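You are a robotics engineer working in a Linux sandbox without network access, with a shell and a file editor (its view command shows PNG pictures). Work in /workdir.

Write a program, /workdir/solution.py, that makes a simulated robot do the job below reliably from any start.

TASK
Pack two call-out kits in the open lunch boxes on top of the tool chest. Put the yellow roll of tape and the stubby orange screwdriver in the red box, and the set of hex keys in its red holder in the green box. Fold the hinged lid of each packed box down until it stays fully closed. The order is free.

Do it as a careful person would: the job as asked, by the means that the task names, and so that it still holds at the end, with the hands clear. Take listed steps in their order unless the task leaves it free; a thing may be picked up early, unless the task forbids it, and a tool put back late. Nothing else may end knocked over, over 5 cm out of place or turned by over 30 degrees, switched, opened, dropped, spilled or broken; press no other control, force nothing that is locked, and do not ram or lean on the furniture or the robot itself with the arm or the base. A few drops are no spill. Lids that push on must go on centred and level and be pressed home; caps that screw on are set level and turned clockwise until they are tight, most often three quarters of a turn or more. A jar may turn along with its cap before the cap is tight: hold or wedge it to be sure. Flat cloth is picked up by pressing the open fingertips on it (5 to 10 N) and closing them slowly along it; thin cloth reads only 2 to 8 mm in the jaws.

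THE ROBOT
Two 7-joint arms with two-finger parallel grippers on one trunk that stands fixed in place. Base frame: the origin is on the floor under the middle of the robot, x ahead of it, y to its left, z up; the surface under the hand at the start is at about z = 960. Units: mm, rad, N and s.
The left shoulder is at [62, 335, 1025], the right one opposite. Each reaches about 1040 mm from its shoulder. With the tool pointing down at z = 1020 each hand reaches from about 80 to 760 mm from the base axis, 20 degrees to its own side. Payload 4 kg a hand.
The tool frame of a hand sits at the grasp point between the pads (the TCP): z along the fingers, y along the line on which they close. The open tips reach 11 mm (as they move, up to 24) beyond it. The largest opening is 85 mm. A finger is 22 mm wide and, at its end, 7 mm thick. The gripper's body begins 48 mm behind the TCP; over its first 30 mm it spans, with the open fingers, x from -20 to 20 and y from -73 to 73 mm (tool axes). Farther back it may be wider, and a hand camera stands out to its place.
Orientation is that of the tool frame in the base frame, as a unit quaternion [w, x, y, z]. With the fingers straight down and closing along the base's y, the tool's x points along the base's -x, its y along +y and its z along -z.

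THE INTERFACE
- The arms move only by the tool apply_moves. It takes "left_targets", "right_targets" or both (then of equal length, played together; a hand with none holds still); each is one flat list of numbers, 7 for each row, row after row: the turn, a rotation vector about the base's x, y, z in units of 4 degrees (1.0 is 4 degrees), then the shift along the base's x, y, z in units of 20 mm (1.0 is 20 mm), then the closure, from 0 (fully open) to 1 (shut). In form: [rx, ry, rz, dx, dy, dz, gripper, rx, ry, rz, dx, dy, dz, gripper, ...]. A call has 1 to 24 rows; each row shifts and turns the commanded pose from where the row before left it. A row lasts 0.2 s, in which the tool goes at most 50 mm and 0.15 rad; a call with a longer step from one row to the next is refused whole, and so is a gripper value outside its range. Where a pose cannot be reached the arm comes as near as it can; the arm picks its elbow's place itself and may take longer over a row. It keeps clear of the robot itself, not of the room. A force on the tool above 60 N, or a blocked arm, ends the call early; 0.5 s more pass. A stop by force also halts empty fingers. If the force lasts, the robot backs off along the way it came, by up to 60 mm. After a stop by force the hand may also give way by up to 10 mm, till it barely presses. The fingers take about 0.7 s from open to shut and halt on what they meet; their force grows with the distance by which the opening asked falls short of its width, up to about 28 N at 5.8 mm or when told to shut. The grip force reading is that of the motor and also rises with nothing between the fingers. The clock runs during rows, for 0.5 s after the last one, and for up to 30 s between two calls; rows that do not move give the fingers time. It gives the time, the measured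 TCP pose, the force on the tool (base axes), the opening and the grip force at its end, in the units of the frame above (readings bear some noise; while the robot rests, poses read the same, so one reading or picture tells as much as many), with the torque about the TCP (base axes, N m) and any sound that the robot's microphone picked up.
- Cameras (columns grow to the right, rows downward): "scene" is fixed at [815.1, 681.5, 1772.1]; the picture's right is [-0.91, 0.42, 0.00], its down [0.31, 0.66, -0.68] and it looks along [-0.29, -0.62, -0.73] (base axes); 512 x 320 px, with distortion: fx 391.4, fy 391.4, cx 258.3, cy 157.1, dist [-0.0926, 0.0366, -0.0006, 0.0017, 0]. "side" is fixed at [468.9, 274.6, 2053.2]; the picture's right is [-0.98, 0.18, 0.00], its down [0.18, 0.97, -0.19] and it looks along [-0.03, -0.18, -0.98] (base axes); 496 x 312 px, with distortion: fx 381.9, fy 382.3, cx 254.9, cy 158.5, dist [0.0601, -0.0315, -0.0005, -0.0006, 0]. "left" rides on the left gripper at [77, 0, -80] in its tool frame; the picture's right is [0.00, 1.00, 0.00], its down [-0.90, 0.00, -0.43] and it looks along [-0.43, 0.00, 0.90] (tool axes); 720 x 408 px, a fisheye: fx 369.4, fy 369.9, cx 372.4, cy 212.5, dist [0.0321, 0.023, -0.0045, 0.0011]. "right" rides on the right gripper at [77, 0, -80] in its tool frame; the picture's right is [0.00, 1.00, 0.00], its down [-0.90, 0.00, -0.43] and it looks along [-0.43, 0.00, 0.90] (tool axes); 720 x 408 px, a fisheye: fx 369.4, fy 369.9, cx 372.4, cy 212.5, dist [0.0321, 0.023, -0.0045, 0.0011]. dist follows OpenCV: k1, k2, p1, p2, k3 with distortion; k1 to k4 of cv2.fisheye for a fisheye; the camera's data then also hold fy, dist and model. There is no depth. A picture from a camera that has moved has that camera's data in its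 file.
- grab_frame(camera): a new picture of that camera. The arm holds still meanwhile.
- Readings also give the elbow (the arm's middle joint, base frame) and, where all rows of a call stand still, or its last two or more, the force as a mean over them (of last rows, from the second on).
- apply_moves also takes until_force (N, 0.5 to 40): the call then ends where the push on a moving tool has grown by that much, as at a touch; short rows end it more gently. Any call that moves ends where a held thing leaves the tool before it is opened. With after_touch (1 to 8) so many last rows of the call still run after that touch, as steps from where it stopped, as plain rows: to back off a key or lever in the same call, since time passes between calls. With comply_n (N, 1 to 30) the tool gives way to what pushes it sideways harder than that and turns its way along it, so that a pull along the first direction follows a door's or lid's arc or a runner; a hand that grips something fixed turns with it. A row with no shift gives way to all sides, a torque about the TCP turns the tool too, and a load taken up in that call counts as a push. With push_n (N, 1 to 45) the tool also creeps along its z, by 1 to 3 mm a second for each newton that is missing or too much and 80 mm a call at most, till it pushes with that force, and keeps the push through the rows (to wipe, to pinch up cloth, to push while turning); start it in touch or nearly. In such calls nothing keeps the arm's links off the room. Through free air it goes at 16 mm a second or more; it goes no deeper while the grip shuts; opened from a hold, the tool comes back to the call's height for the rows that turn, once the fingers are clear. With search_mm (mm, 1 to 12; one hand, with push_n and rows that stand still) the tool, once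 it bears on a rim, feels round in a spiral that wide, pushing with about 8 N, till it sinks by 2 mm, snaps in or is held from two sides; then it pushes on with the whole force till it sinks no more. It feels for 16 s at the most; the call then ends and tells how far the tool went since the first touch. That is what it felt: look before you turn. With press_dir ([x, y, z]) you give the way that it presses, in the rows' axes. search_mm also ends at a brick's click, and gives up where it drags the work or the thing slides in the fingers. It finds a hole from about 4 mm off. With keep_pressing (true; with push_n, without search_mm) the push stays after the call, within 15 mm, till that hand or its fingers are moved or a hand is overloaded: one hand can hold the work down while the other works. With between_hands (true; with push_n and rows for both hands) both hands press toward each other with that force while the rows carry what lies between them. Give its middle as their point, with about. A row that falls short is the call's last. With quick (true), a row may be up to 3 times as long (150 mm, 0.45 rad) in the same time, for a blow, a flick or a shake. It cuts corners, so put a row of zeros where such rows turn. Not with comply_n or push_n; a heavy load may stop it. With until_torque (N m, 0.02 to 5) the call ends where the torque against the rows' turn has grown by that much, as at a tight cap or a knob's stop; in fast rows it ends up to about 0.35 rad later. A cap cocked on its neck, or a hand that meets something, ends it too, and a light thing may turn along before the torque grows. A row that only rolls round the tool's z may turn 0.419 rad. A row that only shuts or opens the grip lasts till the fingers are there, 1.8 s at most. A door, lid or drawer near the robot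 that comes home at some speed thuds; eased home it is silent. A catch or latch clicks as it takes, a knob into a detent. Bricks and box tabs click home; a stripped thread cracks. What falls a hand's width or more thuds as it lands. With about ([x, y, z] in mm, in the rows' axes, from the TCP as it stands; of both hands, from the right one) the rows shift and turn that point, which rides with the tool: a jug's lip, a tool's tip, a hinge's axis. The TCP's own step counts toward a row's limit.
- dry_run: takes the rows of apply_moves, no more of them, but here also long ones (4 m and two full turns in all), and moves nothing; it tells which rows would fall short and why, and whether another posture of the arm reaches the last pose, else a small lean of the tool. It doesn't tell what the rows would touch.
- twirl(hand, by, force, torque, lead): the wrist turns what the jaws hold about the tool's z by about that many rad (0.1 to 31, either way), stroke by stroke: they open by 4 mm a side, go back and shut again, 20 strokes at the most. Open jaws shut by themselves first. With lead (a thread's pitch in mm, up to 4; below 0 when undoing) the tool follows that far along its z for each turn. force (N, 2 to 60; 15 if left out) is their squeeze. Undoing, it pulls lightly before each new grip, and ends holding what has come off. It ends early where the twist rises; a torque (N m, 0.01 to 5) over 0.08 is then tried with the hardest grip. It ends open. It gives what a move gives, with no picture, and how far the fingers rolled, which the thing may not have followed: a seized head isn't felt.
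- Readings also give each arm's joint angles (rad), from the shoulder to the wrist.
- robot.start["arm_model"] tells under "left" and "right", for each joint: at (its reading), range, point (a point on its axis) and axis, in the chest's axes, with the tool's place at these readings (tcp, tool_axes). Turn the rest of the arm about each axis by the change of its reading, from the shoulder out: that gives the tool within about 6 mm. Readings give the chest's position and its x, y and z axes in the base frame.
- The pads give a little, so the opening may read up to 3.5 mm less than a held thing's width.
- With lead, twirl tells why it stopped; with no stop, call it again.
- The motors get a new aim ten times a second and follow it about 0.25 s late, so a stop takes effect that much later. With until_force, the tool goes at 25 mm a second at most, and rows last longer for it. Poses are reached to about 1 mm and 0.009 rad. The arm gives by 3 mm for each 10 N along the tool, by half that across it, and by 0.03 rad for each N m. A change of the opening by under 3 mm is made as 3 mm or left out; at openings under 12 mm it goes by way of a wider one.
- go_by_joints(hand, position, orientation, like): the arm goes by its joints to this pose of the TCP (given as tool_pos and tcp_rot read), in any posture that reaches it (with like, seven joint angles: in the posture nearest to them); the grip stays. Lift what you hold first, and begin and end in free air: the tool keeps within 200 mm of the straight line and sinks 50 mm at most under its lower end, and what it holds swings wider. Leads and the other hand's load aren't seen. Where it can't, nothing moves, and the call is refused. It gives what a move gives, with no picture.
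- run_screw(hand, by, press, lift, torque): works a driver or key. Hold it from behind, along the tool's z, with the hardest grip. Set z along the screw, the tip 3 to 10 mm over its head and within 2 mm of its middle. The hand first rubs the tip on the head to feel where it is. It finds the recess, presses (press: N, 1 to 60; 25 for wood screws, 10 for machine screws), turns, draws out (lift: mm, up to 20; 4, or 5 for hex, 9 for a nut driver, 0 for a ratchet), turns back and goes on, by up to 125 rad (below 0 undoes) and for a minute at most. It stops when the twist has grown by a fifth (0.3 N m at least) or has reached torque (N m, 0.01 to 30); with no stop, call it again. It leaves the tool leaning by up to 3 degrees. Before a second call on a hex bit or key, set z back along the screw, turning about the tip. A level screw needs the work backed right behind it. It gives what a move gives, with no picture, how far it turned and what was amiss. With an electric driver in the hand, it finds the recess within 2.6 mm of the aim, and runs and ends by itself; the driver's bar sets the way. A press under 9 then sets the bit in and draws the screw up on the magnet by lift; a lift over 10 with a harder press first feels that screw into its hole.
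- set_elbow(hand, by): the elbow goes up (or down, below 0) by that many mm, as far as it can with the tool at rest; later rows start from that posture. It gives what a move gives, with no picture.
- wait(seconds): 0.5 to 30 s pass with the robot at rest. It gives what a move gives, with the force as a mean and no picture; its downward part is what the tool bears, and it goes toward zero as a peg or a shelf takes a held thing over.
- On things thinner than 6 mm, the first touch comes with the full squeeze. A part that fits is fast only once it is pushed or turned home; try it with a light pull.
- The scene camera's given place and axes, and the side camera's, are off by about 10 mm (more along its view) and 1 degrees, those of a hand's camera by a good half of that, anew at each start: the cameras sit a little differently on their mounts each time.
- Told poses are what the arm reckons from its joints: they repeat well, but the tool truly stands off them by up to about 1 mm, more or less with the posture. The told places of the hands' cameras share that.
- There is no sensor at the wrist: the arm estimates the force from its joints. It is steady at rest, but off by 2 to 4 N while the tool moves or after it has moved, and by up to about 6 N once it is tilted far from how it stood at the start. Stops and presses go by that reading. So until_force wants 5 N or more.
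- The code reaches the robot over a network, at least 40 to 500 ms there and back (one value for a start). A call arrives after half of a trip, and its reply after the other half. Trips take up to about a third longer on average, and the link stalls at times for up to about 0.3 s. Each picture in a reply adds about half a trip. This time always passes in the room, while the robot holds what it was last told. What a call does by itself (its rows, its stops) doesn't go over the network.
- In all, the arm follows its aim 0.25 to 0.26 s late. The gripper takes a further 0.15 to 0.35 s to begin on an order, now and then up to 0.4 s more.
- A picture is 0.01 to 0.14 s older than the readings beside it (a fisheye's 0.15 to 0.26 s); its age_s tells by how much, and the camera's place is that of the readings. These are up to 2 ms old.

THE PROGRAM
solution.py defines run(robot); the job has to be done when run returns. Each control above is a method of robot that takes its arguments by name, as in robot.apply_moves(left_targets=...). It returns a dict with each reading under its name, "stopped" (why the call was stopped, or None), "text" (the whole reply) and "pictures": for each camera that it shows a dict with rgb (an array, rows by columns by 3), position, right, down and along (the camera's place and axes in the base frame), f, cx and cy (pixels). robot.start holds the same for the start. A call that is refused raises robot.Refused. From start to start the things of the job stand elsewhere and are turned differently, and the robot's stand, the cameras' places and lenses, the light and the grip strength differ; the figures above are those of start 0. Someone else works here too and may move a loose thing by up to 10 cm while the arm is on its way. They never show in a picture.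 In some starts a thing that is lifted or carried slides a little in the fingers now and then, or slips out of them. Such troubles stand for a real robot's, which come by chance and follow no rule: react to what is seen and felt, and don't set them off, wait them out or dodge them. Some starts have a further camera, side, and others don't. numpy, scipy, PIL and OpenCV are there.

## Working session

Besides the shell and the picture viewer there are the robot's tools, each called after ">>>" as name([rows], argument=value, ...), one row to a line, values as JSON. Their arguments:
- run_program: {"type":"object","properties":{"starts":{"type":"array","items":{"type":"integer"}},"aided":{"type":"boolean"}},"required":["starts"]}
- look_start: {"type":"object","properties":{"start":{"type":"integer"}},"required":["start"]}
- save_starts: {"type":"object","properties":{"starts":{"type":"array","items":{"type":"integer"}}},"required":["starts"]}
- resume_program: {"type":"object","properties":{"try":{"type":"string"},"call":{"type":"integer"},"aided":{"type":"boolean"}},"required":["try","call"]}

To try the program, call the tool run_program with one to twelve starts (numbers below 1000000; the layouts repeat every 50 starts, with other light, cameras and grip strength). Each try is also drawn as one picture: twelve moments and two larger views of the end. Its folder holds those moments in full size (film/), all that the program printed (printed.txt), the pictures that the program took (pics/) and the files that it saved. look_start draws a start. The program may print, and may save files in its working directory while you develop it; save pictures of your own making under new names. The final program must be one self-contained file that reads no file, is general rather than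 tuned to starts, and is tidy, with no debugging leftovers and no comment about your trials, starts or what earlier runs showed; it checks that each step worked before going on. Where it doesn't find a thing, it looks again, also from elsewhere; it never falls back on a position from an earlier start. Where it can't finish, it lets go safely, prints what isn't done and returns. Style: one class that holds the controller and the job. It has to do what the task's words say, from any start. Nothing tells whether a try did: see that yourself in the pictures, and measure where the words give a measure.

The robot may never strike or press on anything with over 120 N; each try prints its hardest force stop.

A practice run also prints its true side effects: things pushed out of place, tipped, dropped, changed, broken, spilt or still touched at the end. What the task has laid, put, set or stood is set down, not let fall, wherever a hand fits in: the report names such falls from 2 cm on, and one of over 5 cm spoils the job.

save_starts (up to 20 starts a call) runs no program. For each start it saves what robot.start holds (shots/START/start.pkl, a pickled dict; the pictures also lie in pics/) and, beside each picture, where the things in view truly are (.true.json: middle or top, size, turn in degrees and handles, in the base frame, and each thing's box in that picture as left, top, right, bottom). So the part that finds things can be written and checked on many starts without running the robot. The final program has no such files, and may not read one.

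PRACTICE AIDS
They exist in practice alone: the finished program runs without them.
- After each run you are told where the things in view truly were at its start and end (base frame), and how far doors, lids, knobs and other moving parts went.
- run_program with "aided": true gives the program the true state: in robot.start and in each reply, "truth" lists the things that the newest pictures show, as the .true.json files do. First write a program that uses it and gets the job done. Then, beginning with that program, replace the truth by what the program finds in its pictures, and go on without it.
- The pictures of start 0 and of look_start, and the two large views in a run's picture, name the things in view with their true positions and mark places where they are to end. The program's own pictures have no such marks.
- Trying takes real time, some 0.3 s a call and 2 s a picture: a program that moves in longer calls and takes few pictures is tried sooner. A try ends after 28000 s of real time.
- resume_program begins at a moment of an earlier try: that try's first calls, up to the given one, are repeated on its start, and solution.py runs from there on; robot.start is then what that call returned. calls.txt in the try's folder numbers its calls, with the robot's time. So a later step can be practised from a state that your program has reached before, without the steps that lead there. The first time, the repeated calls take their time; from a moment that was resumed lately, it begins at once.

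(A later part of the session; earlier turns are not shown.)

```bash
cd /workdir; ls; ls dev runs; cat solution.py; sed -n 1,420p dev/packer.py
```

```text
dev
pics
runs
shots
solution.py
start0
dev:
__pycache__
boxfit.pkl
cal.py
colstat.py
crops.py
d2.py
d3.py
d4.py
dbg.py
fitbox.py
items.py
lib.py
list.py
maps.py
mont.py
mounts.py
mp.py
ov.py
packer.py
packer_v0.py
rp.py
t1.py
t2.py
t3.py
t4.py
t5.py
top.py
tperc.py
tplan.py
wrap.py
ws.py

runs:
003_start0
004_start0
005_start0
006_start0
007_start0
007_start7
007_start8
008_start52
008_start53
008_start55
008_start59
008_start72
008_start73
008_start76
008_start81
009_start1
010_start21
010_start7
011_start21
011_start7
import sys; sys.path.insert(0,'/workdir/dev')
from wrap import run
"""Packs two call-out kits into the lunch boxes on the tool chest and shuts the lids.

Things are found by matching coloured 3D models to the hand cameras' pictures.
Grasps, places and paths are chosen by their clearance from all that was found.
Lengths are in mm, angles in rad; a pose is a 4 x 4 matrix in the base frame.
"""
from types import SimpleNamespace

import cv2
import numpy as np
from scipy.ndimage import map_coordinates
from scipy.sparse.csgraph import dijkstra
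from scipy.spatial.transform import Rotation

DEG = np.pi / 180
SIDE = {"left": 1, "right": -1}
OTHER = {"left": "right", "right": "left"}
RED, ORANGE, YELLOW, GREEN, BLUE, STEEL, DULL = range(7)

MAT = 960.0                       # height of the chest's top
CHEST = (225.0, 334.0)            # half sizes of its rim
BOX = (105.0, 70.0, 26.5)         # half sizes and corner radius of a box's rim
BOX_RINGS = ((0.0, 9.8), (7.0, 5.5), (43.0, 0.0))                 # height, inset
LID_RINGS = ((0.0, 0.0), (22.3, 3.4), (26.3, 7.5), (29.4, 17.0))
BOX_FLOOR, LID_HEIGHT = 3.0, 29.4
HINGE = (71.8, 44.0)              # its y and z in the box's frame
LID_OPEN, LID_UPRIGHT = 105 * DEG, 86 * DEG
LID_FALLS = 48 * DEG              # from here a lid goes on by its own weight

UPPER_ARM, FOREARM, HAND = 420.8, 314.3, 309.5
WIDE = 85.0                       # largest opening of the jaws
PADS, FINGERS = 20, 32            # how many of a hand's balls make up its pads, and its fingers
EASY, BARRED = 10.0, 100.0        # costs: of what is done at once, of what cannot be done
HOVER = 70.0                      # height of the hand over a grasp or a place

# Tool poses of the left hand, mirrored for the right: x, y, z, heading, tilt, roll.
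PARK = (530, 420, 1310, -52, 46, -32)
LOOKOUTS = ((590, 70, 1280, -20, 30, 65), (540, 130, 1340, -10, 30, 0),
            (610, 310, 1300, -15, 28, -55))
MORE_LOOKOUTS = ((680, 170, 1260, -15, 40, -100), (430, 170, 1280, -15, 15, 0),
                 (660, 230, 1260, 0, 35, 100))


def shift(x=0.0, y=0.0, z=0.0):
    """Translations; array arguments give an array of poses."""
    vector = np.stack(np.broadcast_arrays(x, y, z), -1)
    pose = np.tile(np.eye(4), vector.shape[:-1] + (1, 1))
    pose[..., :3, 3] = vector
    return pose


def turn(x=0.0, y=0.0, z=0.0):
    """Rotations by a rotation vector; array arguments give an array of poses."""
    vector = np.stack(np.broadcast_arrays(x, y, z), -1).astype(float)
    pose = np.tile(np.eye(4), vector.shape[:-1] + (1, 1))
    matrix = Rotation.from_rotvec(vector.reshape(-1, 3)).as_matrix()
    pose[..., :3, :3] = matrix.reshape(vector.shape[:-1] + (3, 3))
    return pose


def moved(pose, points):
    """The points (n x 3) as each of the poses carries them."""
    return points @ pose[..., :3, :3].swapaxes(-1, -2) + pose[..., None, :3, 3]


def combos(*axes):
    """All combinations of the values, as one flat array for each axis."""
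    return [axis.ravel() for axis in np.meshgrid(*axes, indexing="ij")]


def ramp(value, zero, one):
    return np.clip((value - zero) / (one - zero), 0, 1)


def outline(a, b, corner, z, inset=0.0, count=5):
    """Points round a rectangle with rounded corners, count on each corner."""
    angle = (np.linspace(0, 1, count) + np.arange(4)[:, None]).ravel() * np.pi / 2
    sx, sy = np.repeat([[1, -1, -1, 1], [1, 1, -1, -1]], count, axis=1)
    radius = corner - inset
    return np.c_[sx * (a - corner) + radius * np.cos(angle),
                 sy * (b - corner) + radius * np.sin(angle), np.full(4 * count, z)]


def around(a, b, corner, z, inset, spacing):
    """Evenly spaced points on such an outline."""
    corners = outline(a, b, max(corner, inset), z, inset)
    corners = np.vstack([corners, corners[:1]])
    run = np.r_[0, np.cumsum(np.linalg.norm(np.diff(corners, axis=0), axis=1))]
    stops = np.linspace(0, run[-1], int(run[-1] / spacing) + 1, endpoint=False)
    return np.stack([np.interp(stops, run, column) for column in corners.T], 1)


def offset(pose, other):
    """How far two poses lie apart, 50 mm out from their origins."""
    change = (pose - other)[:3]
    return np.linalg.norm(change[:, 3]) + 50 * np.linalg.norm(change[:, :3], axis=0).max()


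def line(start, goal, step):
    """Poses on the straight way to a goal, at most a step (or a turn of like size) apart."""
    spin = Rotation.from_matrix(goal[:3, :3] @ start[:3, :3].T).as_rotvec()
    way = goal[:3, 3] - start[:3, 3]
    count = int(max(np.linalg.norm(way), 330 * np.linalg.norm(spin)) / step) + 1
    shares = np.arange(1, count + 1) / count
    poses = turn(*np.outer(spin, shares)) @ start
    poses[:, :3, 3] = start[:3, 3] + np.outer(shares, way)
    return poses


def require(condition, setback):
    if not condition:
        raise RuntimeError(setback)


def risk(room):
    """The cost of passing something at this distance."""
    return 6 * np.exp(-np.maximum(room, -25) / 5)


def cheapest(plans):
    return min(plans, key=lambda plan: plan.cost)


DOWN = turn(x=np.pi)


class KitPacker:
    """Finds the things on the chest, packs the boxes and shuts them."""

    def __init__(self, robot):
        self.robot = robot
        self.state = robot.start
        self.rng = np.random.default_rng(0)
        self.jaws = {hand: WIDE for hand in SIDE}           # openings asked for
        self.held = None                                    # hand, item and grip while carrying
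        self.mount = {hand: np.zeros(6) for hand in SIDE}   # camera corrections
        self.exit = []                                      # hands and poses on the way back out
        self.clicks = self.surveys = 0
        body = np.array(robot.start["chest axes"]).T
        self.shoulder = {hand: body @ robot.start["arm_model"][hand]["point"][1]
                         + robot.start["chest position"] for hand in SIDE}
        self.chest = self.thing("tool chest", [self.chest_shape()])
        red = self.thing("red box", [self.box_shape(RED, LID_OPEN)], colour=RED, shut=False, clicked=False)
        green = self.thing("green box", [self.box_shape(GREEN, LID_OPEN)], colour=GREEN, shut=False, clicked=False)
        self.boxes = [red, green]
        self.items = [self.thing("tape", self.tape_shapes(), box=red),
                      self.thing("screwdriver", self.driver_shapes(), box=red),
                      self.thing("hex key set", self.key_set_shapes(), box=green)]
        self.socket = self.thing("socket", [self.socket_shape()])
        self.things = self.boxes + self.items + [self.socket]

    # ------------------------------------------------------------------ models

    @staticmethod
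    def thing(name, shapes, **more):
        """Something to be found; it has one shape for each way in which it can lie."""
        return SimpleNamespace(name=name, shapes=shapes, shape=shapes[0], pose=None,
                               lost=True, **more)

    @staticmethod
    def marks(points, normals, colour, wanted=True):
        """Surface points that show a colour (or must not): point, normal, colour, sense."""
        rows = np.zeros((len(points), 8))
        rows[:, :3], rows[:, 3:6], rows[:, 6:] = points, normals, (colour, wanted)
        return rows

    def ring(self, radius, z, slope, colour, wanted=True, count=12):
        """Marks round the z axis; slope is the normal's angle from +z in degrees."""
        spokes = turn(z=np.arange(count) * 2 * np.pi / count)[:, :3, :3]
        normal = (np.sin(slope * DEG), 0, np.cos(slope * DEG))
        return self.marks(spokes @ (radius, 0, z), spokes @ normal, colour, wanted)

    def strip(self, x0, x1, y, z, normal, colour, wanted=True, count=7):
        points = np.c_[np.linspace(x0, x1, count), np.full((count, 2), (y, z))]
        return self.marks(points, normal, colour, wanted)

    @staticmethod
    def posed(marks, pose):
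        return np.c_[moved(pose, marks[:, :3]), marks[:, 3:6] @ pose[:3, :3].T, marks[:, 6:]]

    @staticmethod
    def slab(pose, a, b, corner, height, wall=0.0, edge=0.0):
        """A solid with rounded corners that stands on its pose; with a wall, an open tube."""
        return SimpleNamespace(pose=pose, a=a, b=b, corner=corner, height=height,
                               wall=wall, edge=edge)

    def shape(self, marks, slabs, **more):
        marks = self.rng.permutation(np.vstack(marks))
        marks = marks[marks[:, 5] > -0.6]
        radius = np.hypot(marks[:, 0], marks[:, 1]).max()
        return SimpleNamespace(marks=marks, slabs=slabs, radius=radius, **more)

    def chest_shape(self):
        a, b = CHEST
        marks = []
        for quarter, (along, out) in enumerate([(a, b), (b, a)] * 2):
            for y, z, colour in ((out, 12, BLUE), (out - 14, 0, DULL)):
                side = self.strip(20 - along, along - 20, y, z, (0, 0, 1), colour, count=20)
                marks.append(self.posed(side, turn(z=quarter * np.pi / 2)))
        rim = self.slab(shift(), a + 4, b + 4, 1, 12, wall=8)
        bench = self.slab(shift(a + 320), 300, 900, 1, 45)
        bench_things = self.slab(shift(a + 425), 300, 900, 1, 900)
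        post = self.slab(shift(a + 25, -b - 125), 45, 45, 1, 900)
        cabinets = self.slab(shift(0, -b - 330), a, 300, 1, 50)
        return self.shape(marks, [rim, bench, bench_things, post, cabinets], symmetry=2)

    @staticmethod
    def lid_pose(angle):
        return shift(0, *HINGE) @ turn(x=-angle) @ shift(y=-HINGE[0])

    def lid_slabs(self, angle):
        """The lid and the catch on its front edge."""
        return [self.slab(self.lid_pose(angle), *BOX, LID_HEIGHT, edge=15),
                self.slab(self.lid_pose(angle) @ shift(0, -BOX[1], -20), 32, 4, 1, 32)]

    def box_shape(self, colour, angle):
        x, y = combos(np.linspace(-84, 84, 19), np.linspace(-50, 50, 12))
        lid = [around(*BOX, z, inset, 9) for z, inset in ((1, 1), (12, 3), (23, 5), (28, 14))]
        lid.append(np.c_[x, y, np.full(len(x), 29)])
        base = [around(*BOX, z, inset, 9) for z, inset in ((7, 6), (19, 4), (31, 3), (42, 1))]
        points = np.vstack(base + [moved(self.lid_pose(angle), np.vstack(lid))])
        walls = self.slab(shift(), *BOX, BOX_RINGS[-1][0], wall=4)
        foot = self.slab(shift(), *BOX, 12, wall=10)
        return self.shape([self.marks(points, (0, 0, 1), colour)],
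                          [walls, foot] + self.lid_slabs(angle), symmetry=1, angle=angle)

    def tape_shapes(self):
        marks = [self.ring(22, 19, 0, YELLOW), self.ring(29, 19, 0, YELLOW, count=16),
                 self.ring(31, 5, 90, YELLOW), self.ring(31, 13, 90, YELLOW),
                 self.ring(4, 19, 0, YELLOW, False, 4), self.ring(12, 19, 0, YELLOW, False)]
        return [self.shape(marks, [self.slab(shift(), 31, 31, 31, 19)],
                           symmetry=24, width=62, height=19, holds=(0,))]

    def driver_shapes(self):
        profile = ((-47, 5, 170, ORANGE), (-45.5, 11, 140, ORANGE), (-42, 15.5, 110, ORANGE),
                   (-35, 17, 90, DULL), (-25, 17, 90, DULL), (-14, 15, 80, DULL),
                   (-5, 12.5, 90, ORANGE), (2, 13.5, 90, ORANGE), (5, 8, 10, ORANGE))
        lying = shift(z=16.5) @ turn(y=np.pi / 2)
        marks = [self.posed(self.ring(r, x, slope, colour), lying) for x, r, slope, colour in profile]
        marks.append(self.strip(10, 30, 0, 17, (0, 0, 1), STEEL))
        marks += [self.strip(16, 44, y, 17, (0, 0, 1), STEEL, False, 4) for y in (-9, 9)]
        slabs = [self.slab(shift(-21), 27, 18, 8, 33, edge=14),
                 self.slab(shift(26, 0, 13), 22, 3.5, 3, 7)]
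        return [self.shape(marks, slabs, symmetry=1, width=36, height=33, holds=(-25, -29, -21))]

    def key_set_shapes(self):
        up = (0, 0, 1)
        marks = [self.strip(-43, 31, -7.5, 26, up, YELLOW), self.strip(-43, 21, 0, 26, up, BLUE)]
        for side in (-1, 1):
            marks.append(self.strip(-51, 51, 16 * side, 27.5, up, RED, count=11))
            marks += [self.strip(-50, 50, 18 * side, z, (0, side, 0), RED) for z in (4, 16)]
        return [self.shape(marks, [self.slab(shift(), 52.5, 18, 1, 28)],
                           symmetry=1, width=36, height=28, holds=(0, -16, 16, -32, 32))]

    def socket_shape(self):
        marks = [self.ring(10, 40, 0, STEEL), self.ring(18, 40, 0, STEEL, False),
                 self.ring(13.5, 22, 90, DULL), self.ring(2, 40, 0, DULL, count=4)]
        return self.shape(marks, [self.slab(shift(), 15, 15, 15, 41)], symmetry=24)

    # ------------------------------------------------------------------ pictures

    def view(self, hand, picture):
        """A picture with its colour maps and the robot's own parts that may hide things."""
        rgb = cv2.GaussianBlur(picture["rgb"].astype(np.float32), (0, 0), 0.6)
        hue, sat, value = cv2.split(cv2.cvtColor(rgb, cv2.COLOR_RGB2HSV))
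        greys = value[(sat < 0.35) & (value > 25)]
        level = np.clip(np.percentile(greys, 20), 45, 85) if greys.size else 60
        vivid = ramp(sat, 0.16, 0.28) * ramp(sat * value, 22, 45)
        bands = ((0, 14), (33, 16), (58, 15), (120, 36), (212, 24))
        maps = [vivid * ramp(np.abs((hue - middle + 180) % 360 - 180), half + 4, half - 4)
                for middle, half in bands]
        per_mm = picture["f"] / (picture["position"][2] - MAT)
        disc = cv2.getStructuringElement(cv2.MORPH_ELLIPSE, (int(7 * per_mm) * 2 + 1,) * 2)
        line = np.maximum(cv2.morphologyEx(value, cv2.MORPH_TOPHAT, disc),
                          cv2.morphologyEx(sat * value, cv2.MORPH_BLACKHAT, disc))
        maps.append(ramp(line, 15, 45) * ramp(sat, 0.45, 0.3))
        maps.append(ramp(value / level, 2.6, 1.9) * ramp(sat * value, 65, 35))
        red, green, blue = cv2.split(rgb)
        redness, greenness = red - np.maximum(green, blue), green - np.maximum(red, blue)
        is_red = (redness > 0.22 * value + 6) & (np.abs(green - blue) < 0.45 * redness)
        camera = np.eye(4)
        camera[:3] = np.c_[picture["right"], picture["down"], picture["along"], picture["position"]]
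        return SimpleNamespace(
            hand=hand, picture=picture, camera=camera, size=value.shape,
            maps={blur: np.stack([cv2.GaussianBlur(np.uint8(255 * m), (0, 0), mm * per_mm)
                                  for m in maps]) for blur, mm in (("coarse", 5), ("fine", 1.2))},
            tint={RED: (redness, is_red), GREEN: (greenness, greenness > 0.13 * value + 5)},
            robot=np.vstack([self.arm_now(arm) for arm in SIDE]))

    def camera(self, view):
        mount = self.mount[view.hand]
        return view.camera @ shift(*mount[:3]) @ turn(*mount[3:] / 1000)

    def project(self, view, points):
        """Pixels of the points in a fisheye picture, and their distances."""
        camera, lens = self.camera(view), view.picture
        x, y, z = np.moveaxis((points - camera[:3, 3]) @ camera[:3, :3], -1, 0)
        off_axis = np.sqrt(x * x + y * y) + 1e-9
        angle = np.minimum(np.arctan2(off_axis, z), 1.6)
        scale = angle * np.polyval([*lens["dist"][::-1], 1], angle * angle) / off_axis
        pixels = np.stack([lens["f"] * x * scale + lens["cx"], lens["fy"] * y * scale + lens["cy"]], -1)
        return pixels, np.sqrt(off_axis * off_axis + z * z)

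    def cover(self, view, thing):
        """Distances, at a quarter of the picture's size, of all that can hide the thing."""
        balls = [view.robot]
        for other in self.things:
            if other is not thing and other.pose is not None:
                points = moved(other.pose, other.shape.marks[:, :3])
                balls.append(np.c_[points, np.full(len(points), 6.0)])
        balls = np.vstack(balls)
        pixels, distance = self.project(view, balls[:, :3])
        radius = view.picture["f"] * balls[:, 3] / distance
        height, width = view.size
        near = (np.abs(pixels - (width / 2, height / 2)) < (width / 2, height / 2) + radius[:, None]).all(1)
        near &= distance > 2 * balls[:, 3]
        depth = np.full((height // 4 + 1, width // 4 + 1), np.inf, np.float32)
        for i in np.flatnonzero(near)[np.argsort(-distance[near])]:
            cv2.circle(depth, (int(pixels[i, 0] * 4), int(pixels[i, 1] * 4)), int(radius[i] * 4),
                       float(distance[i]), -1, shift=4)
        return depth

    @staticmethod
    def in_sight(view, cover, pixels, distance):
        """Which points the view shows, and their nearest rows and columns."""
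        height, width = view.size
        column = np.clip(pixels[..., 0] + 0.5, 0, width - 1).astype(int)
        row = np.clip(pixels[..., 1] + 0.5, 0, height - 1).astype(int)
        framed = (column > 0) & (column < width - 1) & (row > 0) & (row < height - 1)
        return framed & (distance < cover[row // 4, column // 4] + 8), row, column

    def agreement(self, marks, poses, sights, blur):
        """How well the marks match at each pose (0 to 1), and the share that the best view shows."""
        points = moved(poses, marks[:, :3])
        normals = marks[:, 3:6] @ poses[:, :3, :3].swapaxes(1, 2)
        colour, wanted = marks[:, 6].astype(int), marks[:, 7] > 0
        kind = 2 * colour + wanted
        groups = (kind[:, None] == np.unique(kind)).astype(float)
        hits = looks = shown = most = 0
        for view, cover in sights:
            pixels, distance = self.project(view, points)
            visible, row, column = self.in_sight(view, cover, pixels, distance)
            towards = self.camera(view)[:3, 3] - points
            facing = ramp(np.einsum("mnk,mnk->mn", towards, normals) / distance, 0.1, 0.4)
            weight = visible * facing * (400 / distance) ** 2
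            found = view.maps[blur][colour, row, column] / 255
            hits = hits + (weight * np.where(wanted, found, 1 - found)) @ groups
            looks = looks + weight @ groups
            clear = visible * facing * ramp(distance, 680, 520)
            shown = np.maximum(shown, clear.sum(1) / (facing.sum(1) + 1e-6))
        doubt = 0.05 * groups.sum(0)
        share = (hits + 0.2 * doubt) / (looks + doubt)
        return np.exp(np.log(share + 0.02).mean(1)), shown

    def rough_scores(self, marks, poses, sights):
        score, shown = np.hstack([self.agreement(marks, part, sights, "coarse")
                                  for part in np.array_split(poses, len(poses) // 300 + 1)])
        return score * ramp(shown, -0.7, 0.8)

    def polish(self, shape, pose, sights, steps=(4, 2, 1, 0.5)):
        """Climbs to the best match near a pose; gives the pose, its score and the share shown."""
        x, y, spin = combos((0, -1, 1), (0, -1, 1), (0, -1, 1) if shape.symmetry < 24 else (0,))
        for step in steps:
            for _ in range(6):
                poses = pose @ shift(step * x, step * y) @ turn(z=step * spin / shape.radius)
                score, shown = self.agreement(shape.marks[:150], poses, sights,
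                                              "coarse" if step > 3 else "fine")
                best = score.argmax()
                pose = poses[best]
                if best == 0:
                    break
        return pose, score[best], shown[best]

    def support(self, x, y):
        """Height of what a small thing rests on: the floor of a box, or the mat."""
        z = np.full(np.shape(x), MAT)
        for box in self.boxes:
            if box.pose is not None:
                local = moved(np.linalg.inv(box.pose), np.stack([x, y, z], -1).reshape(-1, 3))
                z = z + BOX_FLOOR * (np.abs(local[:, :2]) < BOX[:2]).all(1).reshape(z.shape)
        return z

    def candidates(self, shape, sights, spots, keep, count):
        """The best distinct matches of a shape near the spots: pose, score, share shown."""
        marks = shape.marks[:120]
        spun = np.vstack([self.posed(part, turn(z=2.4 * i))
                          for i, part in enumerate(np.array_split(np.vstack([marks, marks]), 30))])
        rough = self.rough_scores(spun, spots, sights)
        yaws = turn(z=np.arange(24 // shape.symmetry) * np.pi / 12)
        poses = (spots[np.argsort(-rough)[:keep], None] @ yaws).reshape(-1, 4, 4)
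        score = self.rough_scores(marks, poses, sights)
        found = []
        for _ in range(count):
            first = poses[score.argmax()]
            match = self.polish(shape, first, sights, (8, 4, 2, 1, 0.5))
            if all(self.apart(match[0], other[0], shape) > 0.2 * shape.radius for other in found):
                found.append(match)
            for pose in (first, match[0]):
                score[self.apart(poses, pose, shape) < 0.5 * shape.radius] = 0
        return sorted(found, key=lambda match: -match[1])

    @staticmethod
    def apart(poses, pose, shape):
        """About how far the shape's points lie apart between the poses."""
        gap = np.linalg.norm(poses[..., :3, 3] - pose[:3, 3], axis=-1)
        spin = np.linalg.norm(poses[..., :3, 0] - pose[:3, 0], axis=-1)
        return gap + shape.radius * spin * (shape.symmetry < 24)

    def mat_spots(self, step, margin):
        """Positions all over the chest's top."""
        x, y = combos(*[np.arange(margin - half, half - margin + 1, step) for half in CHEST])
        return self.chest.pose @ shift(x, y)

    def find_chest(self, views):
        sights = [(view, self.cover(view, self.chest)) for view in views]
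        x, y, yaw = combos(np.arange(450, 780, 8), np.arange(-160, 161, 8), np.array([-4, 0, 4]) * DEG)
        poses, shape = shift(x, y, MAT) @ turn(z=yaw), self.chest.shape
        score = self.rough_scores(shape.marks[:120], poses, sights)
        pose, score, _ = self.polish(shape, poses[score.argmax()], sights)
        if score > 0.4:
```

```bash
cd /workdir; sed -n 420,860p dev/packer.py
```

```text
        if score > 0.4:
            self.chest.pose, self.chest.lost = pose, False

    def find_small(self, thing, views):
        """Searches the whole top for an item or the socket."""
        sights = [(view, self.cover(view, thing)) for view in views]
        solids = self.solids(other for other in self.things if other is not thing and not other.lost)
        spots = self.mat_spots(8, 12)
        spots[:, 2, 3] = self.support(spots[:, 0, 3], spots[:, 1, 3])
        spots = spots[self.distance(spots[:, :3, 3] + (0, 0, 15), solids) > 8]
        matches = [(None, 0, 0, None)]
        for shape in thing.shapes:
            matches += [(*match, shape) for match in self.candidates(shape, sights, spots, 150, 8)
                        if self.ball_room(match[0], self.item_balls(shape), solids).min() > -9]
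        pose, score, shown, shape = max(matches, key=lambda match: match[1] * ramp(match[2], -0.7, 0.8))
        thing.lost = score < 0.62 or shown < 0.5
        if not thing.lost:
            thing.pose, thing.shape = pose, shape
        self.note("search", thing.name, score, shown, None if pose is None else pose[:3, 3])

    def track_small(self, thing, views):
        """Checks an item or the socket where it was last seen, and searches if it is gone."""
        if not thing.lost:
            sights = [(view, self.cover(view, thing)) for view in views]
            pose, score, shown = self.polish(thing.shape, thing.pose, sights)
            self.note("track", thing.name, score, shown, pose[:3, 3])
            if shown < 0.6:
                return
            if score > 0.6:
                thing.pose = pose
                return
        self.find_small(thing, views)

    # ------------------------------------------------------------------ box outlines

    def box_parts(self, angle):
        """Corners of the two convex parts of a box, its base and its lid."""
        base, lid = (np.vstack([outline(*BOX, z, inset) for z, inset in rings])
                     for rings in (BOX_RINGS, LID_RINGS))
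        return base, moved(self.lid_pose(angle), lid)

    @staticmethod
    def silhouette(eye, parts):
        """Points on the outline of convex parts: two corners and a share between them."""
        def flat(points, basis):
            local = (points - eye) @ basis
            return np.float32(local[:, :2] / np.maximum(local[:, 2:], 1) * 400), local[:, 2]

        hulls, first = [], 0
        for part in parts:
            along = part.mean(0) - eye
            along /= np.linalg.norm(along)
            across = np.cross(along, (1, 0.01, 0))
            across /= np.linalg.norm(across)
            basis = np.c_[across, np.cross(along, across), along]
            points, depth = flat(part, basis)
            order = cv2.convexHull(points, returnPoints=False)[:, 0]
            if depth.min() > 10:
                hulls.append((basis, points[order], order + first))
            first += len(part)
        corners, samples = np.vstack(parts), [np.zeros((0, 3))]
        for basis, _, order in hulls:
            rows = []
            for i, j in zip(order, np.roll(order, -1)):
                count = int(np.linalg.norm(corners[i] - corners[j]) / 8 + 0.7)
                rows += [(i, j, (k + 0.5) / count) for k in range(count)]
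            rows = np.array(rows)
            points = KitPacker.between(corners, rows)
            for other, hull, _ in hulls:
                if other is not basis:
                    rows = rows[[cv2.pointPolygonTest(hull, (float(u), float(v)), True) < -8 * 400 / abs(depth)
                                 for (u, v), depth in zip(*flat(points, other))]]
            samples.append(rows)
        return np.vstack(samples)

    @staticmethod
    def between(corners, rows):
        first, second = corners[rows[:, 0].astype(int)], corners[rows[:, 1].astype(int)]
        return first + rows[:, 2:] * (second - first)

    def edges(self, view, cover, colour, parts, window):
        """Looks across a box's expected outline for the edge of its colour."""
        corners = np.vstack(parts)
        rows = self.silhouette(self.camera(view)[:3, 3], parts)
        pixels, distance = self.project(view, self.between(corners, rows))
        visible = self.in_sight(view, cover, pixels, distance)[0]
        rows, pixels = rows[visible], pixels[visible]
        per_mm = np.clip(view.picture["f"] / distance[visible], 0.8, 3)[:, None]
        tangent = self.project(view, self.between(corners, rows + (0, 0, 0.01)))[0] - pixels
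        normal = tangent[:, ::-1] * (1, -1) / np.linalg.norm(tangent, axis=1, keepdims=True)
        offsets = np.arange(-window - 3, window + 3.1, 0.5)
        probes = pixels[:, None] + offsets[:, None] * (normal * per_mm)[:, None]
        tint, inside = (map_coordinates(np.float32(layer), probes.T[::-1], order=1, cval=np.nan).T
                        for layer in view.tint[colour])
        offsets = offsets[6:-6]
        fall = np.where((inside[:, :-12] > 0.5) & (inside[:, 12:] < 0.5), tint[:, 4:-8] - tint[:, 8:-4], 0)
        peak = (fall * np.exp(-0.5 * (offsets / window) ** 2)).argmax(1)
        top = fall[np.arange(len(peak)), peak]
        weight = np.maximum(fall - top[:, None] / 2, 0) * (np.abs(offsets - offsets[peak, None]) < 2.6)
        offset = weight @ offsets / (weight.sum(1) + 1e-6)
        found = top > 6
        return SimpleNamespace(expected=len(rows), rows=rows[found], normal=(normal / per_mm)[found],
                               pixels=(pixels + offset[:, None] * normal * per_mm)[found])

    def fit_boxes(self, boxes, views, windows, lid_spread, calibrate=False):
        """Fits poses and lids (and the cameras' mounts) to the outlines in the views.

        Gives for each box and view how many outline points were expected and found.
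        """
        covers = [[self.cover(view, box) for view in views] for box in boxes]
        starts = [(box.pose, box.shape.angle) for box in boxes]
        values = np.zeros(4 * len(boxes))
        spread = np.tile([20, 20, 20, lid_spread], len(boxes))
        if calibrate:
            values = np.concatenate([values, *self.mount.values()])
            spread = np.concatenate([spread, np.tile([5, 5, 5, 10, 10, 10], 2)])

        def assume(values):
            if calibrate:
                self.mount = dict(zip(SIDE, values[-12:].reshape(2, 6)))
            changes = values[:4 * len(boxes)].reshape(-1, 4)
            return [(pose @ shift(x, y) @ turn(z=spin / 100), angle + lid / 100)
                    for (pose, angle), (x, y, spin, lid) in zip(starts, changes)]

        def parts(values):
            return [[moved(pose, part) for part in self.box_parts(angle)]
                    for pose, angle in assume(values)]

        def misses(values):
            result = []
            for shape, row in zip(parts(values), seen):
                for view, edge in zip(views, row):
                    pixels = self.project(view, self.between(np.vstack(shape), edge.rows))[0]
                    result.append(((pixels - edge.pixels) * edge.normal).sum(1))
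            return np.concatenate(result)

        for window in windows:
            seen = [[self.edges(view, cover, box.colour, shape, window)
                     for view, cover in zip(views, row)]
                    for box, shape, row in zip(boxes, parts(values), covers)]
            miss = misses(values)
            slope = np.stack([misses(values + 1e-3 * unit) - miss for unit in np.eye(len(values))], 1) / 1e-3
            step = np.zeros(len(values))
            for _ in range(4):
                weighted = slope.T / (1 + (4 * (miss + slope @ step) / window) ** 2)
                step = -np.linalg.solve(weighted @ slope + np.diag(spread ** -2),
                                        weighted @ miss + values / spread ** 2)
            values = values + step
        for box, (pose, angle) in zip(boxes, assume(values)):
            box.pose, box.shape = pose, self.box_shape(box.colour, angle)
        return np.array([[(edge.expected, len(edge.rows)) for edge in row] for row in seen])

    def find_box(self, box, views, calibrate=False):
        """Searches the whole top for a box, first with its lid as it was last seen."""
        sights = [(view, self.cover(view, box)) for view in views]
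        mount = self.mount
        fits = [(0.65, True, box.pose, box.shape, mount)]
        for angle in (box.shape.angle, LID_OPEN - box.shape.angle, 80 * DEG):
            shape = self.box_shape(box.colour, angle)
            for pose, _, _ in self.candidates(shape, sights, self.mat_spots(20, 50), 500, 10)[:4]:
                box.pose, box.shape, self.mount = pose, shape, mount
                expected, found = self.fit_boxes([box], views, (30, 20, 14, 8, 5, 4), 1.0 if calibrate else 10.0,
                                                 calibrate)[0].sum(0)
                fits.append((found / (expected + 20), False, box.pose, box.shape, self.mount))
            if max(fit[0] for fit in fits) > 0.75:
                break
        score, box.lost, box.pose, box.shape, self.mount = max(fits, key=lambda fit: fit[0])
        self.note("search", box.name, score, box.shape.angle / DEG)

    def track_box(self, box, views):
        """Checks a box where it was last seen, and searches if it is gone."""
        if not box.lost:
            pose, shape = box.pose, box.shape
            expected, found = self.fit_boxes([box], views, (10, 6, 4), 0.3)[0].sum(0)
            self.note("track", box.name, expected, found, box.pose[:3, 3], box.shape.angle / DEG)
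            if found > max(0.7 * expected, 24):
                return
            box.pose, box.shape = pose, shape
            if found > 0.7 * expected - 10:
                return
        self.find_box(box, views)

    # ------------------------------------------------------------------ the arms' shape

    def tool(self, hand):
        w, x, y, z = self.state[hand + "_tcp_rot"]
        return shift(*self.state[hand + "_tool_pos"]) @ turn(*Rotation.from_quat([x, y, z, w]).as_rotvec())

    def gap(self, hand):
        return self.state[hand + "_finger_gap"]

    @staticmethod
    def tip(gap):
        """How far the fingertips reach beyond the TCP at an opening."""
        return 24.3 - 57 * (1 - np.sqrt(1 - ((gap / 2 - 5) / 57) ** 2))

    def hand_balls(self, gap):
        """The hand as balls in the tool's frame (x, y, z, radius), those of the pads first."""
        tip, y = self.tip(gap), gap / 2
        finger = [(x, y + 3.7, tip - back, 3.7) for back in (3.7, 12) for x in (-7.5, 0, 7.5)]
        finger += [(x, y + r, tip - back, r) for back, r in ((22, 5), (33, 6.5)) for x in (-5.5, 5.5)]
        links = [(x, side, z, r) for x in (-6, 6) for side, z, r in (
            (y + 16, tip - 52, 15), (y * 0.6 + 30, tip / 2 - 60, 16), (45 + 0.16 * y, -72, 18))]
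        rest = [(0, 18, -70, 24), (-44, 10, -89, 17), (-44, 10, -106, 17), (58, 28, -150, 24)]
        paired = np.array(finger + links + rest)
        paired = np.stack([paired, paired * (1, -1, 1, 1)], 1).reshape(-1, 4)
        single = [(0, 0, z, 41) for z in range(-100, -251, -30)]
        single += [(0, 0, -280, 48), (0, 0, -HAND, 56), (83, 0, -92, 28), (55, 0, -108, 15), (58, 0, -150, 24)]
        return np.vstack([paired, single])

    def arm_now(self, hand):
        """Balls that cover a hand and its forearm as they stand."""
        tool, balls = self.tool(hand), self.hand_balls(self.gap(hand))
        forearm = np.linspace((tool @ (0, 0, -HAND, 1))[:3], self.state[hand + "_elbow"], 6)[1:]
        return np.vstack([np.c_[moved(tool, balls[:, :3]), balls[:, 3] + 2], np.c_[forearm, np.full(5, 52)]])

    def posture(self, hand, poses):
        """Joint angles that reach the poses with the elbow up, the elbows, and the arm's span."""
        arm = poses[:, :3, 3] - HAND * poses[:, :3, 2] - self.shoulder[hand]
        span = np.linalg.norm(arm, axis=1)
        heading = np.arctan2(arm[:, 1], arm[:, 0])
        bend = np.arccos(np.clip((span ** 2 - UPPER_ARM ** 2 - FOREARM ** 2) / (2 * UPPER_ARM * FOREARM), -1, 1))
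        lean = (np.arctan2(np.hypot(arm[:, 0], arm[:, 1]), arm[:, 2])
                - np.arctan2(FOREARM * np.sin(bend), UPPER_ARM + FOREARM * np.cos(bend)))
        forearm = turn(z=heading) @ turn(y=lean + bend)
        wrist, side = forearm.swapaxes(1, 2) @ poses, SIDE[hand]
        joints = np.c_[-side * heading, lean, 0 * lean, bend,
                       side * np.arctan2(wrist[:, 1, 2], wrist[:, 0, 2]),
                       np.arccos(np.clip(wrist[:, 2, 2], -1, 1)),
                       side * np.arctan2(-wrist[:, 2, 1], wrist[:, 2, 0])]
        return joints, forearm[:, :3, 2], span

    def strain(self, hand, poses):
        """The cost of coming near the end of the arm's reach or of a joint's range."""
        joints, _, span = self.posture(hand, poses)
        spent = np.c_[(span - 680) / 48, (joints[:, 3] - 2.1) / 0.3, (np.abs(joints[:, 4]) - 1.2) / 0.8,
                      (joints[:, 5] - 1.7) / 0.28, (0.6 - joints[:, 5]) / 0.4, (np.abs(joints[:, 6]) - 1.7) / 0.9]
        upright = 2 * np.maximum(0.15 - joints[:, 1], 0)
        return 2 * (np.maximum(spent, 0) ** 3).sum(1) + upright + BARRED * (spent > 1).any(1)

    def bearing(self, hand, x, y):
        return turn(z=np.arctan2(y - self.shoulder[hand][1], x - self.shoulder[hand][0]))

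    def to_poses(self, hand, coords):
        """Poses from x, y, z, the tool's outward and sideways lean, and its roll."""
        x, y, z, outward, sideways, roll = np.transpose(coords)
        return shift(x, y, z) @ self.bearing(hand, x, y) @ turn(sideways, -outward) @ DOWN @ turn(z=roll)

    def to_coords(self, hand, pose):
        local = self.bearing(hand, *pose[:2, 3]).T @ pose
        level = np.hypot(*local[:2, 2]) + 1e-9
        outward, sideways = local[:2, 2] * np.arctan2(level, -local[2, 2]) / level
        rest = (turn(sideways, -outward) @ DOWN).T @ local
        return np.r_[pose[:3, 3], outward, sideways, np.arctan2(rest[1, 0], rest[0, 0])]

    @staticmethod
    def station(hand, spot):
        x, y, z, heading, tilt, roll = np.multiply(spot, (1, SIDE[hand], 1, SIDE[hand] * DEG, DEG, SIDE[hand] * DEG))
        return shift(x, y, z) @ turn(z=heading) @ turn(y=-tilt) @ DOWN @ turn(z=roll)

    # ------------------------------------------------------------------ clearance

    @staticmethod
    def solids(things):
        """The slabs of the things, each with the pose of its owner."""
        return [(thing.pose, slab) for thing in things if thing.pose is not None for slab in thing.shape.slabs]

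    def obstacles(self, hand, ignored):
        """All that a hand can run into, but for one thing; the other hand counts as parked."""
        parked = self.station(OTHER[hand], PARK), self.slab(shift(z=-370), 105, 105, 105, 395, edge=60)
        return self.solids(thing for thing in [self.chest] + self.things if thing is not ignored) + [parked]

    @staticmethod
    def distance(points, solids):
        """Signed distance of each point from the nearest solid."""
        flat_points = np.float32(points).reshape(-1, 3).T
        nearest = np.full(flat_points.shape[1], 1000, np.float32)
        for owner, slab in solids:
            inverse = np.float32(np.linalg.inv(owner @ slab.pose))
            x, y, z = inverse[:3, :3] @ flat_points + inverse[:3, 3:]
            x, y = np.abs(x) - (slab.a - slab.corner), np.abs(y) - (slab.b - slab.corner)
            out = np.sqrt(np.maximum(x, 0) ** 2 + np.maximum(y, 0) ** 2) + np.minimum(np.maximum(x, y), 0)
            out -= slab.corner
            if slab.wall:
                out = np.abs(out + slab.wall / 2) - slab.wall / 2
            edge = np.float32(slab.edge) * (z > slab.height / 2)
            out, up = out + edge, np.maximum(z - slab.height, -z) + edge
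            gap = np.sqrt(np.maximum(out, 0) ** 2 + np.maximum(up, 0) ** 2) + np.minimum(np.maximum(out, up), 0)
            nearest = np.minimum(nearest, gap - edge)
        return nearest.reshape(points.shape[:-1])

    def ball_room(self, poses, balls, solids):
        """Distance from the solids of each ball, as each pose carries it."""
        return self.distance(moved(poses, balls[:, :3]), solids) - balls[:, 3]

    def hand_room(self, hand, poses, gap, solids):
        """Distance of hand and forearm from the solids and, but for the pads, from the mat."""
        balls = self.hand_balls(gap)
        points = moved(poses, balls[:, :3])
        wrist = poses[:, :3, 3] - HAND * poses[:, :3, 2]
        forearm = wrist[:, None] - self.posture(hand, poses)[1][:, None] * np.array([[70], [140], [210]])
        points, radius = np.concatenate([points, forearm], 1), np.r_[balls[:, 3], [56] * 3]
        over_mat = (points[:, PADS:, 2] - radius[PADS:]).min(1) - MAT
        return np.minimum((self.distance(points, solids) - radius).min(1), over_mat)

    @staticmethod
    def item_balls(shape):
        """Balls along the upper and lower outline of an item."""
        balls = []
        for slab in shape.slabs:
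            radius = min(5, slab.b)
            for z in (radius, slab.height - radius):
                points = moved(slab.pose, around(slab.a, slab.b, slab.corner, z, radius, 11))
                balls.append(np.c_[points, np.full(len(points), radius)])
        return np.vstack(balls)

    def inside(self, item, box):
        """Whether all of an item lies within the walls of a box."""
        space = [(box.pose, self.slab(shift(z=-100), *BOX, 300))]
        return self.ball_room(item.pose, self.item_balls(item.shape) * (1, 1, 1, 0), space).max() < 0

    # ------------------------------------------------------------------ planning

    def approaches(self, hand, poses, costs, gap, solids, item=None, item_poses=None):
        """Adds to the costs that of the best straight way out from each pose; gives those ways too.

        An item, at one of its poses for each, has to come out along with the hand.
        """
        total, ways = np.full(len(poses), np.inf), np.zeros((len(poses), 3))
        costs = costs + self.strain(hand, poses)
        chosen = np.flatnonzero(costs < BARRED)
        if not len(chosen):
            return total, ways
        room = self.hand_room(hand, poses[chosen], gap, solids)
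        best = np.argsort(costs[chosen] + risk(room))[:24]
        chosen, room = chosen[best], room[best]
        for slant in (0, 0.5, 1):
            way = (0, 0, 1 - slant) - slant * poses[chosen, :3, 2]
            way *= HOVER / np.linalg.norm(way, axis=1, keepdims=True)
            rises = shift(*(np.linspace(1 / 6, 1, 6)[:, None, None] * way).T.swapaxes(1, 2))
            along = rises @ poses[chosen]
            rooms = np.minimum(room, self.hand_room(hand, along.reshape(-1, 4, 4), gap, solids).reshape(6, -1))
            risks = risk(rooms) + BARRED * (rooms < 0.5)
            if item:
                risks += risk(self.ball_room(rises @ item_poses[chosen], self.item_balls(item.shape), solids).min(2))
            for count, penalty in ((6, 0), (3, 2)):
                cost = (costs[chosen] + self.strain(hand, along[count - 1]) + risks[:count].max(0)
                        + penalty + 0.05 * slant)
                better = cost < total[chosen]
                total[chosen[better]], ways[chosen[better]] = cost[better], way[better] * count / 6
        return total, ways

    def grasps(self, hand, item):
        """Ways to take hold of an item, the best first.

        The hand may tilt between the pads and, on a long item, sway a little round it.
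        """
        shape, solids = item.shape, self.obstacles(hand, item)
        yaws, sways = (np.arange(0, 360, 15), [0]) if shape.symmetry == 24 else ([0, 180], [0, -9, 9, -18, 18])
        yaw, sway, tilt, hold = combos(np.radians(yaws), np.radians(sways),
                                       np.radians([-30, -20, -10, 0, 10, 20, 28, 36, 44]), shape.holds)
        lowest = 4 + 11 * np.abs(np.sin(tilt)) + 26 * np.abs(np.sin(sway))     # middle of the fingertips
        depth = np.maximum(6, (shape.height / 2 - lowest) / np.cos(tilt))
        grips = (shift(hold, 0, lowest + depth * np.cos(tilt)) @ turn(z=yaw) @ turn(y=-tilt)
                 @ DOWN @ shift(z=depth - self.tip(shape.width)))
        reaches = shift(z=shape.height / 2) @ turn(x=sway) @ shift(z=-shape.height / 2) @ grips
        costs = 1.5 * tilt ** 2 + 5 * np.abs(sway) + (np.abs(hold - shape.holds[0]) / 20) ** 2
        kinds = np.c_[tilt, hold, yaw * (shape.symmetry < 24)]
        options = []
        for kind in np.unique(tilt):
            part = np.flatnonzero(tilt == kind)
            for opening in {min(shape.width + 2 * margin, WIDE) for margin in (4, 9, 16)}:
                slack = (opening - shape.width - shape.height * np.abs(sway[part])) / 2
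                cost, ways = self.approaches(
                    hand, item.pose @ reaches[part], costs[part] + risk(slack + 3), opening,
                    solids, item, np.tile(item.pose, (len(part), 1, 1)))
                options += [SimpleNamespace(hand=hand, item=item, cost=c, reach=reaches[i], grip=grips[i], way=way,
                                            opening=opening, kind=tuple(kinds[i]), sway=sway[i])
                            for i, c, way in zip(part, cost, ways) if c < BARRED]
        return sorted(options, key=lambda option: option.cost)

    def spots(self, hand, item, half):
        """Poses in which an item can be set down, and their costs.

        half is 0 for all of its box, 1 or -1 for one end of it, and None for the mat.
        """
        box = item.box
        if half is None:
            poses = (self.mat_spots(35, 70)[:, None] @ turn(z=np.arange(12) * np.pi / 6)).reshape(-1, 4, 4)
            poses = poses[self.support(poses[:, 0, 3], poses[:, 1, 3]) == MAT]
            costs = np.linalg.norm(poses[:, :2, 3] - (520, 0.5 * box.pose[1, 3]), axis=1) / 100
        else:
            x, y, yaw = combos(np.array([46, 56, 66]) * half if half else np.arange(-66, 67, 11),
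                               np.arange(-30, 21, 10), np.arange(24) * np.pi / 12)
            poses, costs = box.pose @ shift(x, y, BOX_FLOOR) @ turn(z=yaw), np.zeros(len(x))
        room = self.ball_room(poses, self.item_balls(item.shape), self.obstacles(hand, item)).min(1)
        free = room > (3 if half is not None else 20)
        return poses[free], (costs + risk(room))[free]

    def best_place(self, hand, item, grip, spots):
        """The best of the spots for an item held in this way."""
        poses, costs = spots
        if not len(poses):
            return SimpleNamespace(cost=np.inf)
        costs = costs + 0.1 * np.abs(self.posture(hand, poses @ grip)[0][:, 6])
        cost, ways = self.approaches(hand, poses @ grip, costs, item.shape.width + 10,
                                     self.obstacles(hand, item), item, poses)
        best = cost.argmin()
        return SimpleNamespace(cost=cost[best], pose=poses[best], way=ways[best])

    def best_transfer(self, grasps, half):
        """The cheapest pair of a grasp and a place that goes with it."""
        best, places, spots = SimpleNamespace(cost=BARRED), {}, {}
        for grasp in grasps:
            if grasp.cost >= best.cost:
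                break
            hand, item, key = grasp.hand, grasp.item, (grasp.hand, grasp.kind)
            if hand not in spots:
                spots[hand] = self.spots(hand, item, half)
            if key not in places:
                places[key] = self.best_place(hand, item, grasp.grip, spots[hand])
            if grasp.cost + places[key].cost < best.cost:
                best = SimpleNamespace(cost=grasp.cost + places[key].cost, grasp=grasp, half=half,
                                       place=places[key])
        return best

    def plan_packing(self, items, aside=False):
        """The easiest item to pack next, or else to set aside for a new grasp.

        The first of two items for a box leaves one end of it free.
        """
        grasps = {item.name: sorted((grasp for hand in SIDE for grasp in self.grasps(hand, item)),
                                    key=lambda grasp: grasp.cost) for item in items}
        if aside:
            return cheapest(self.best_transfer(options, None) for options in grasps.values())
        plans = []
        for box in self.boxes:
            names = [item.name for item in items if item.box is box]
            if len(names) == 1:
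                plans.append(self.best_transfer(grasps[names[0]], 0))
            elif names:
```

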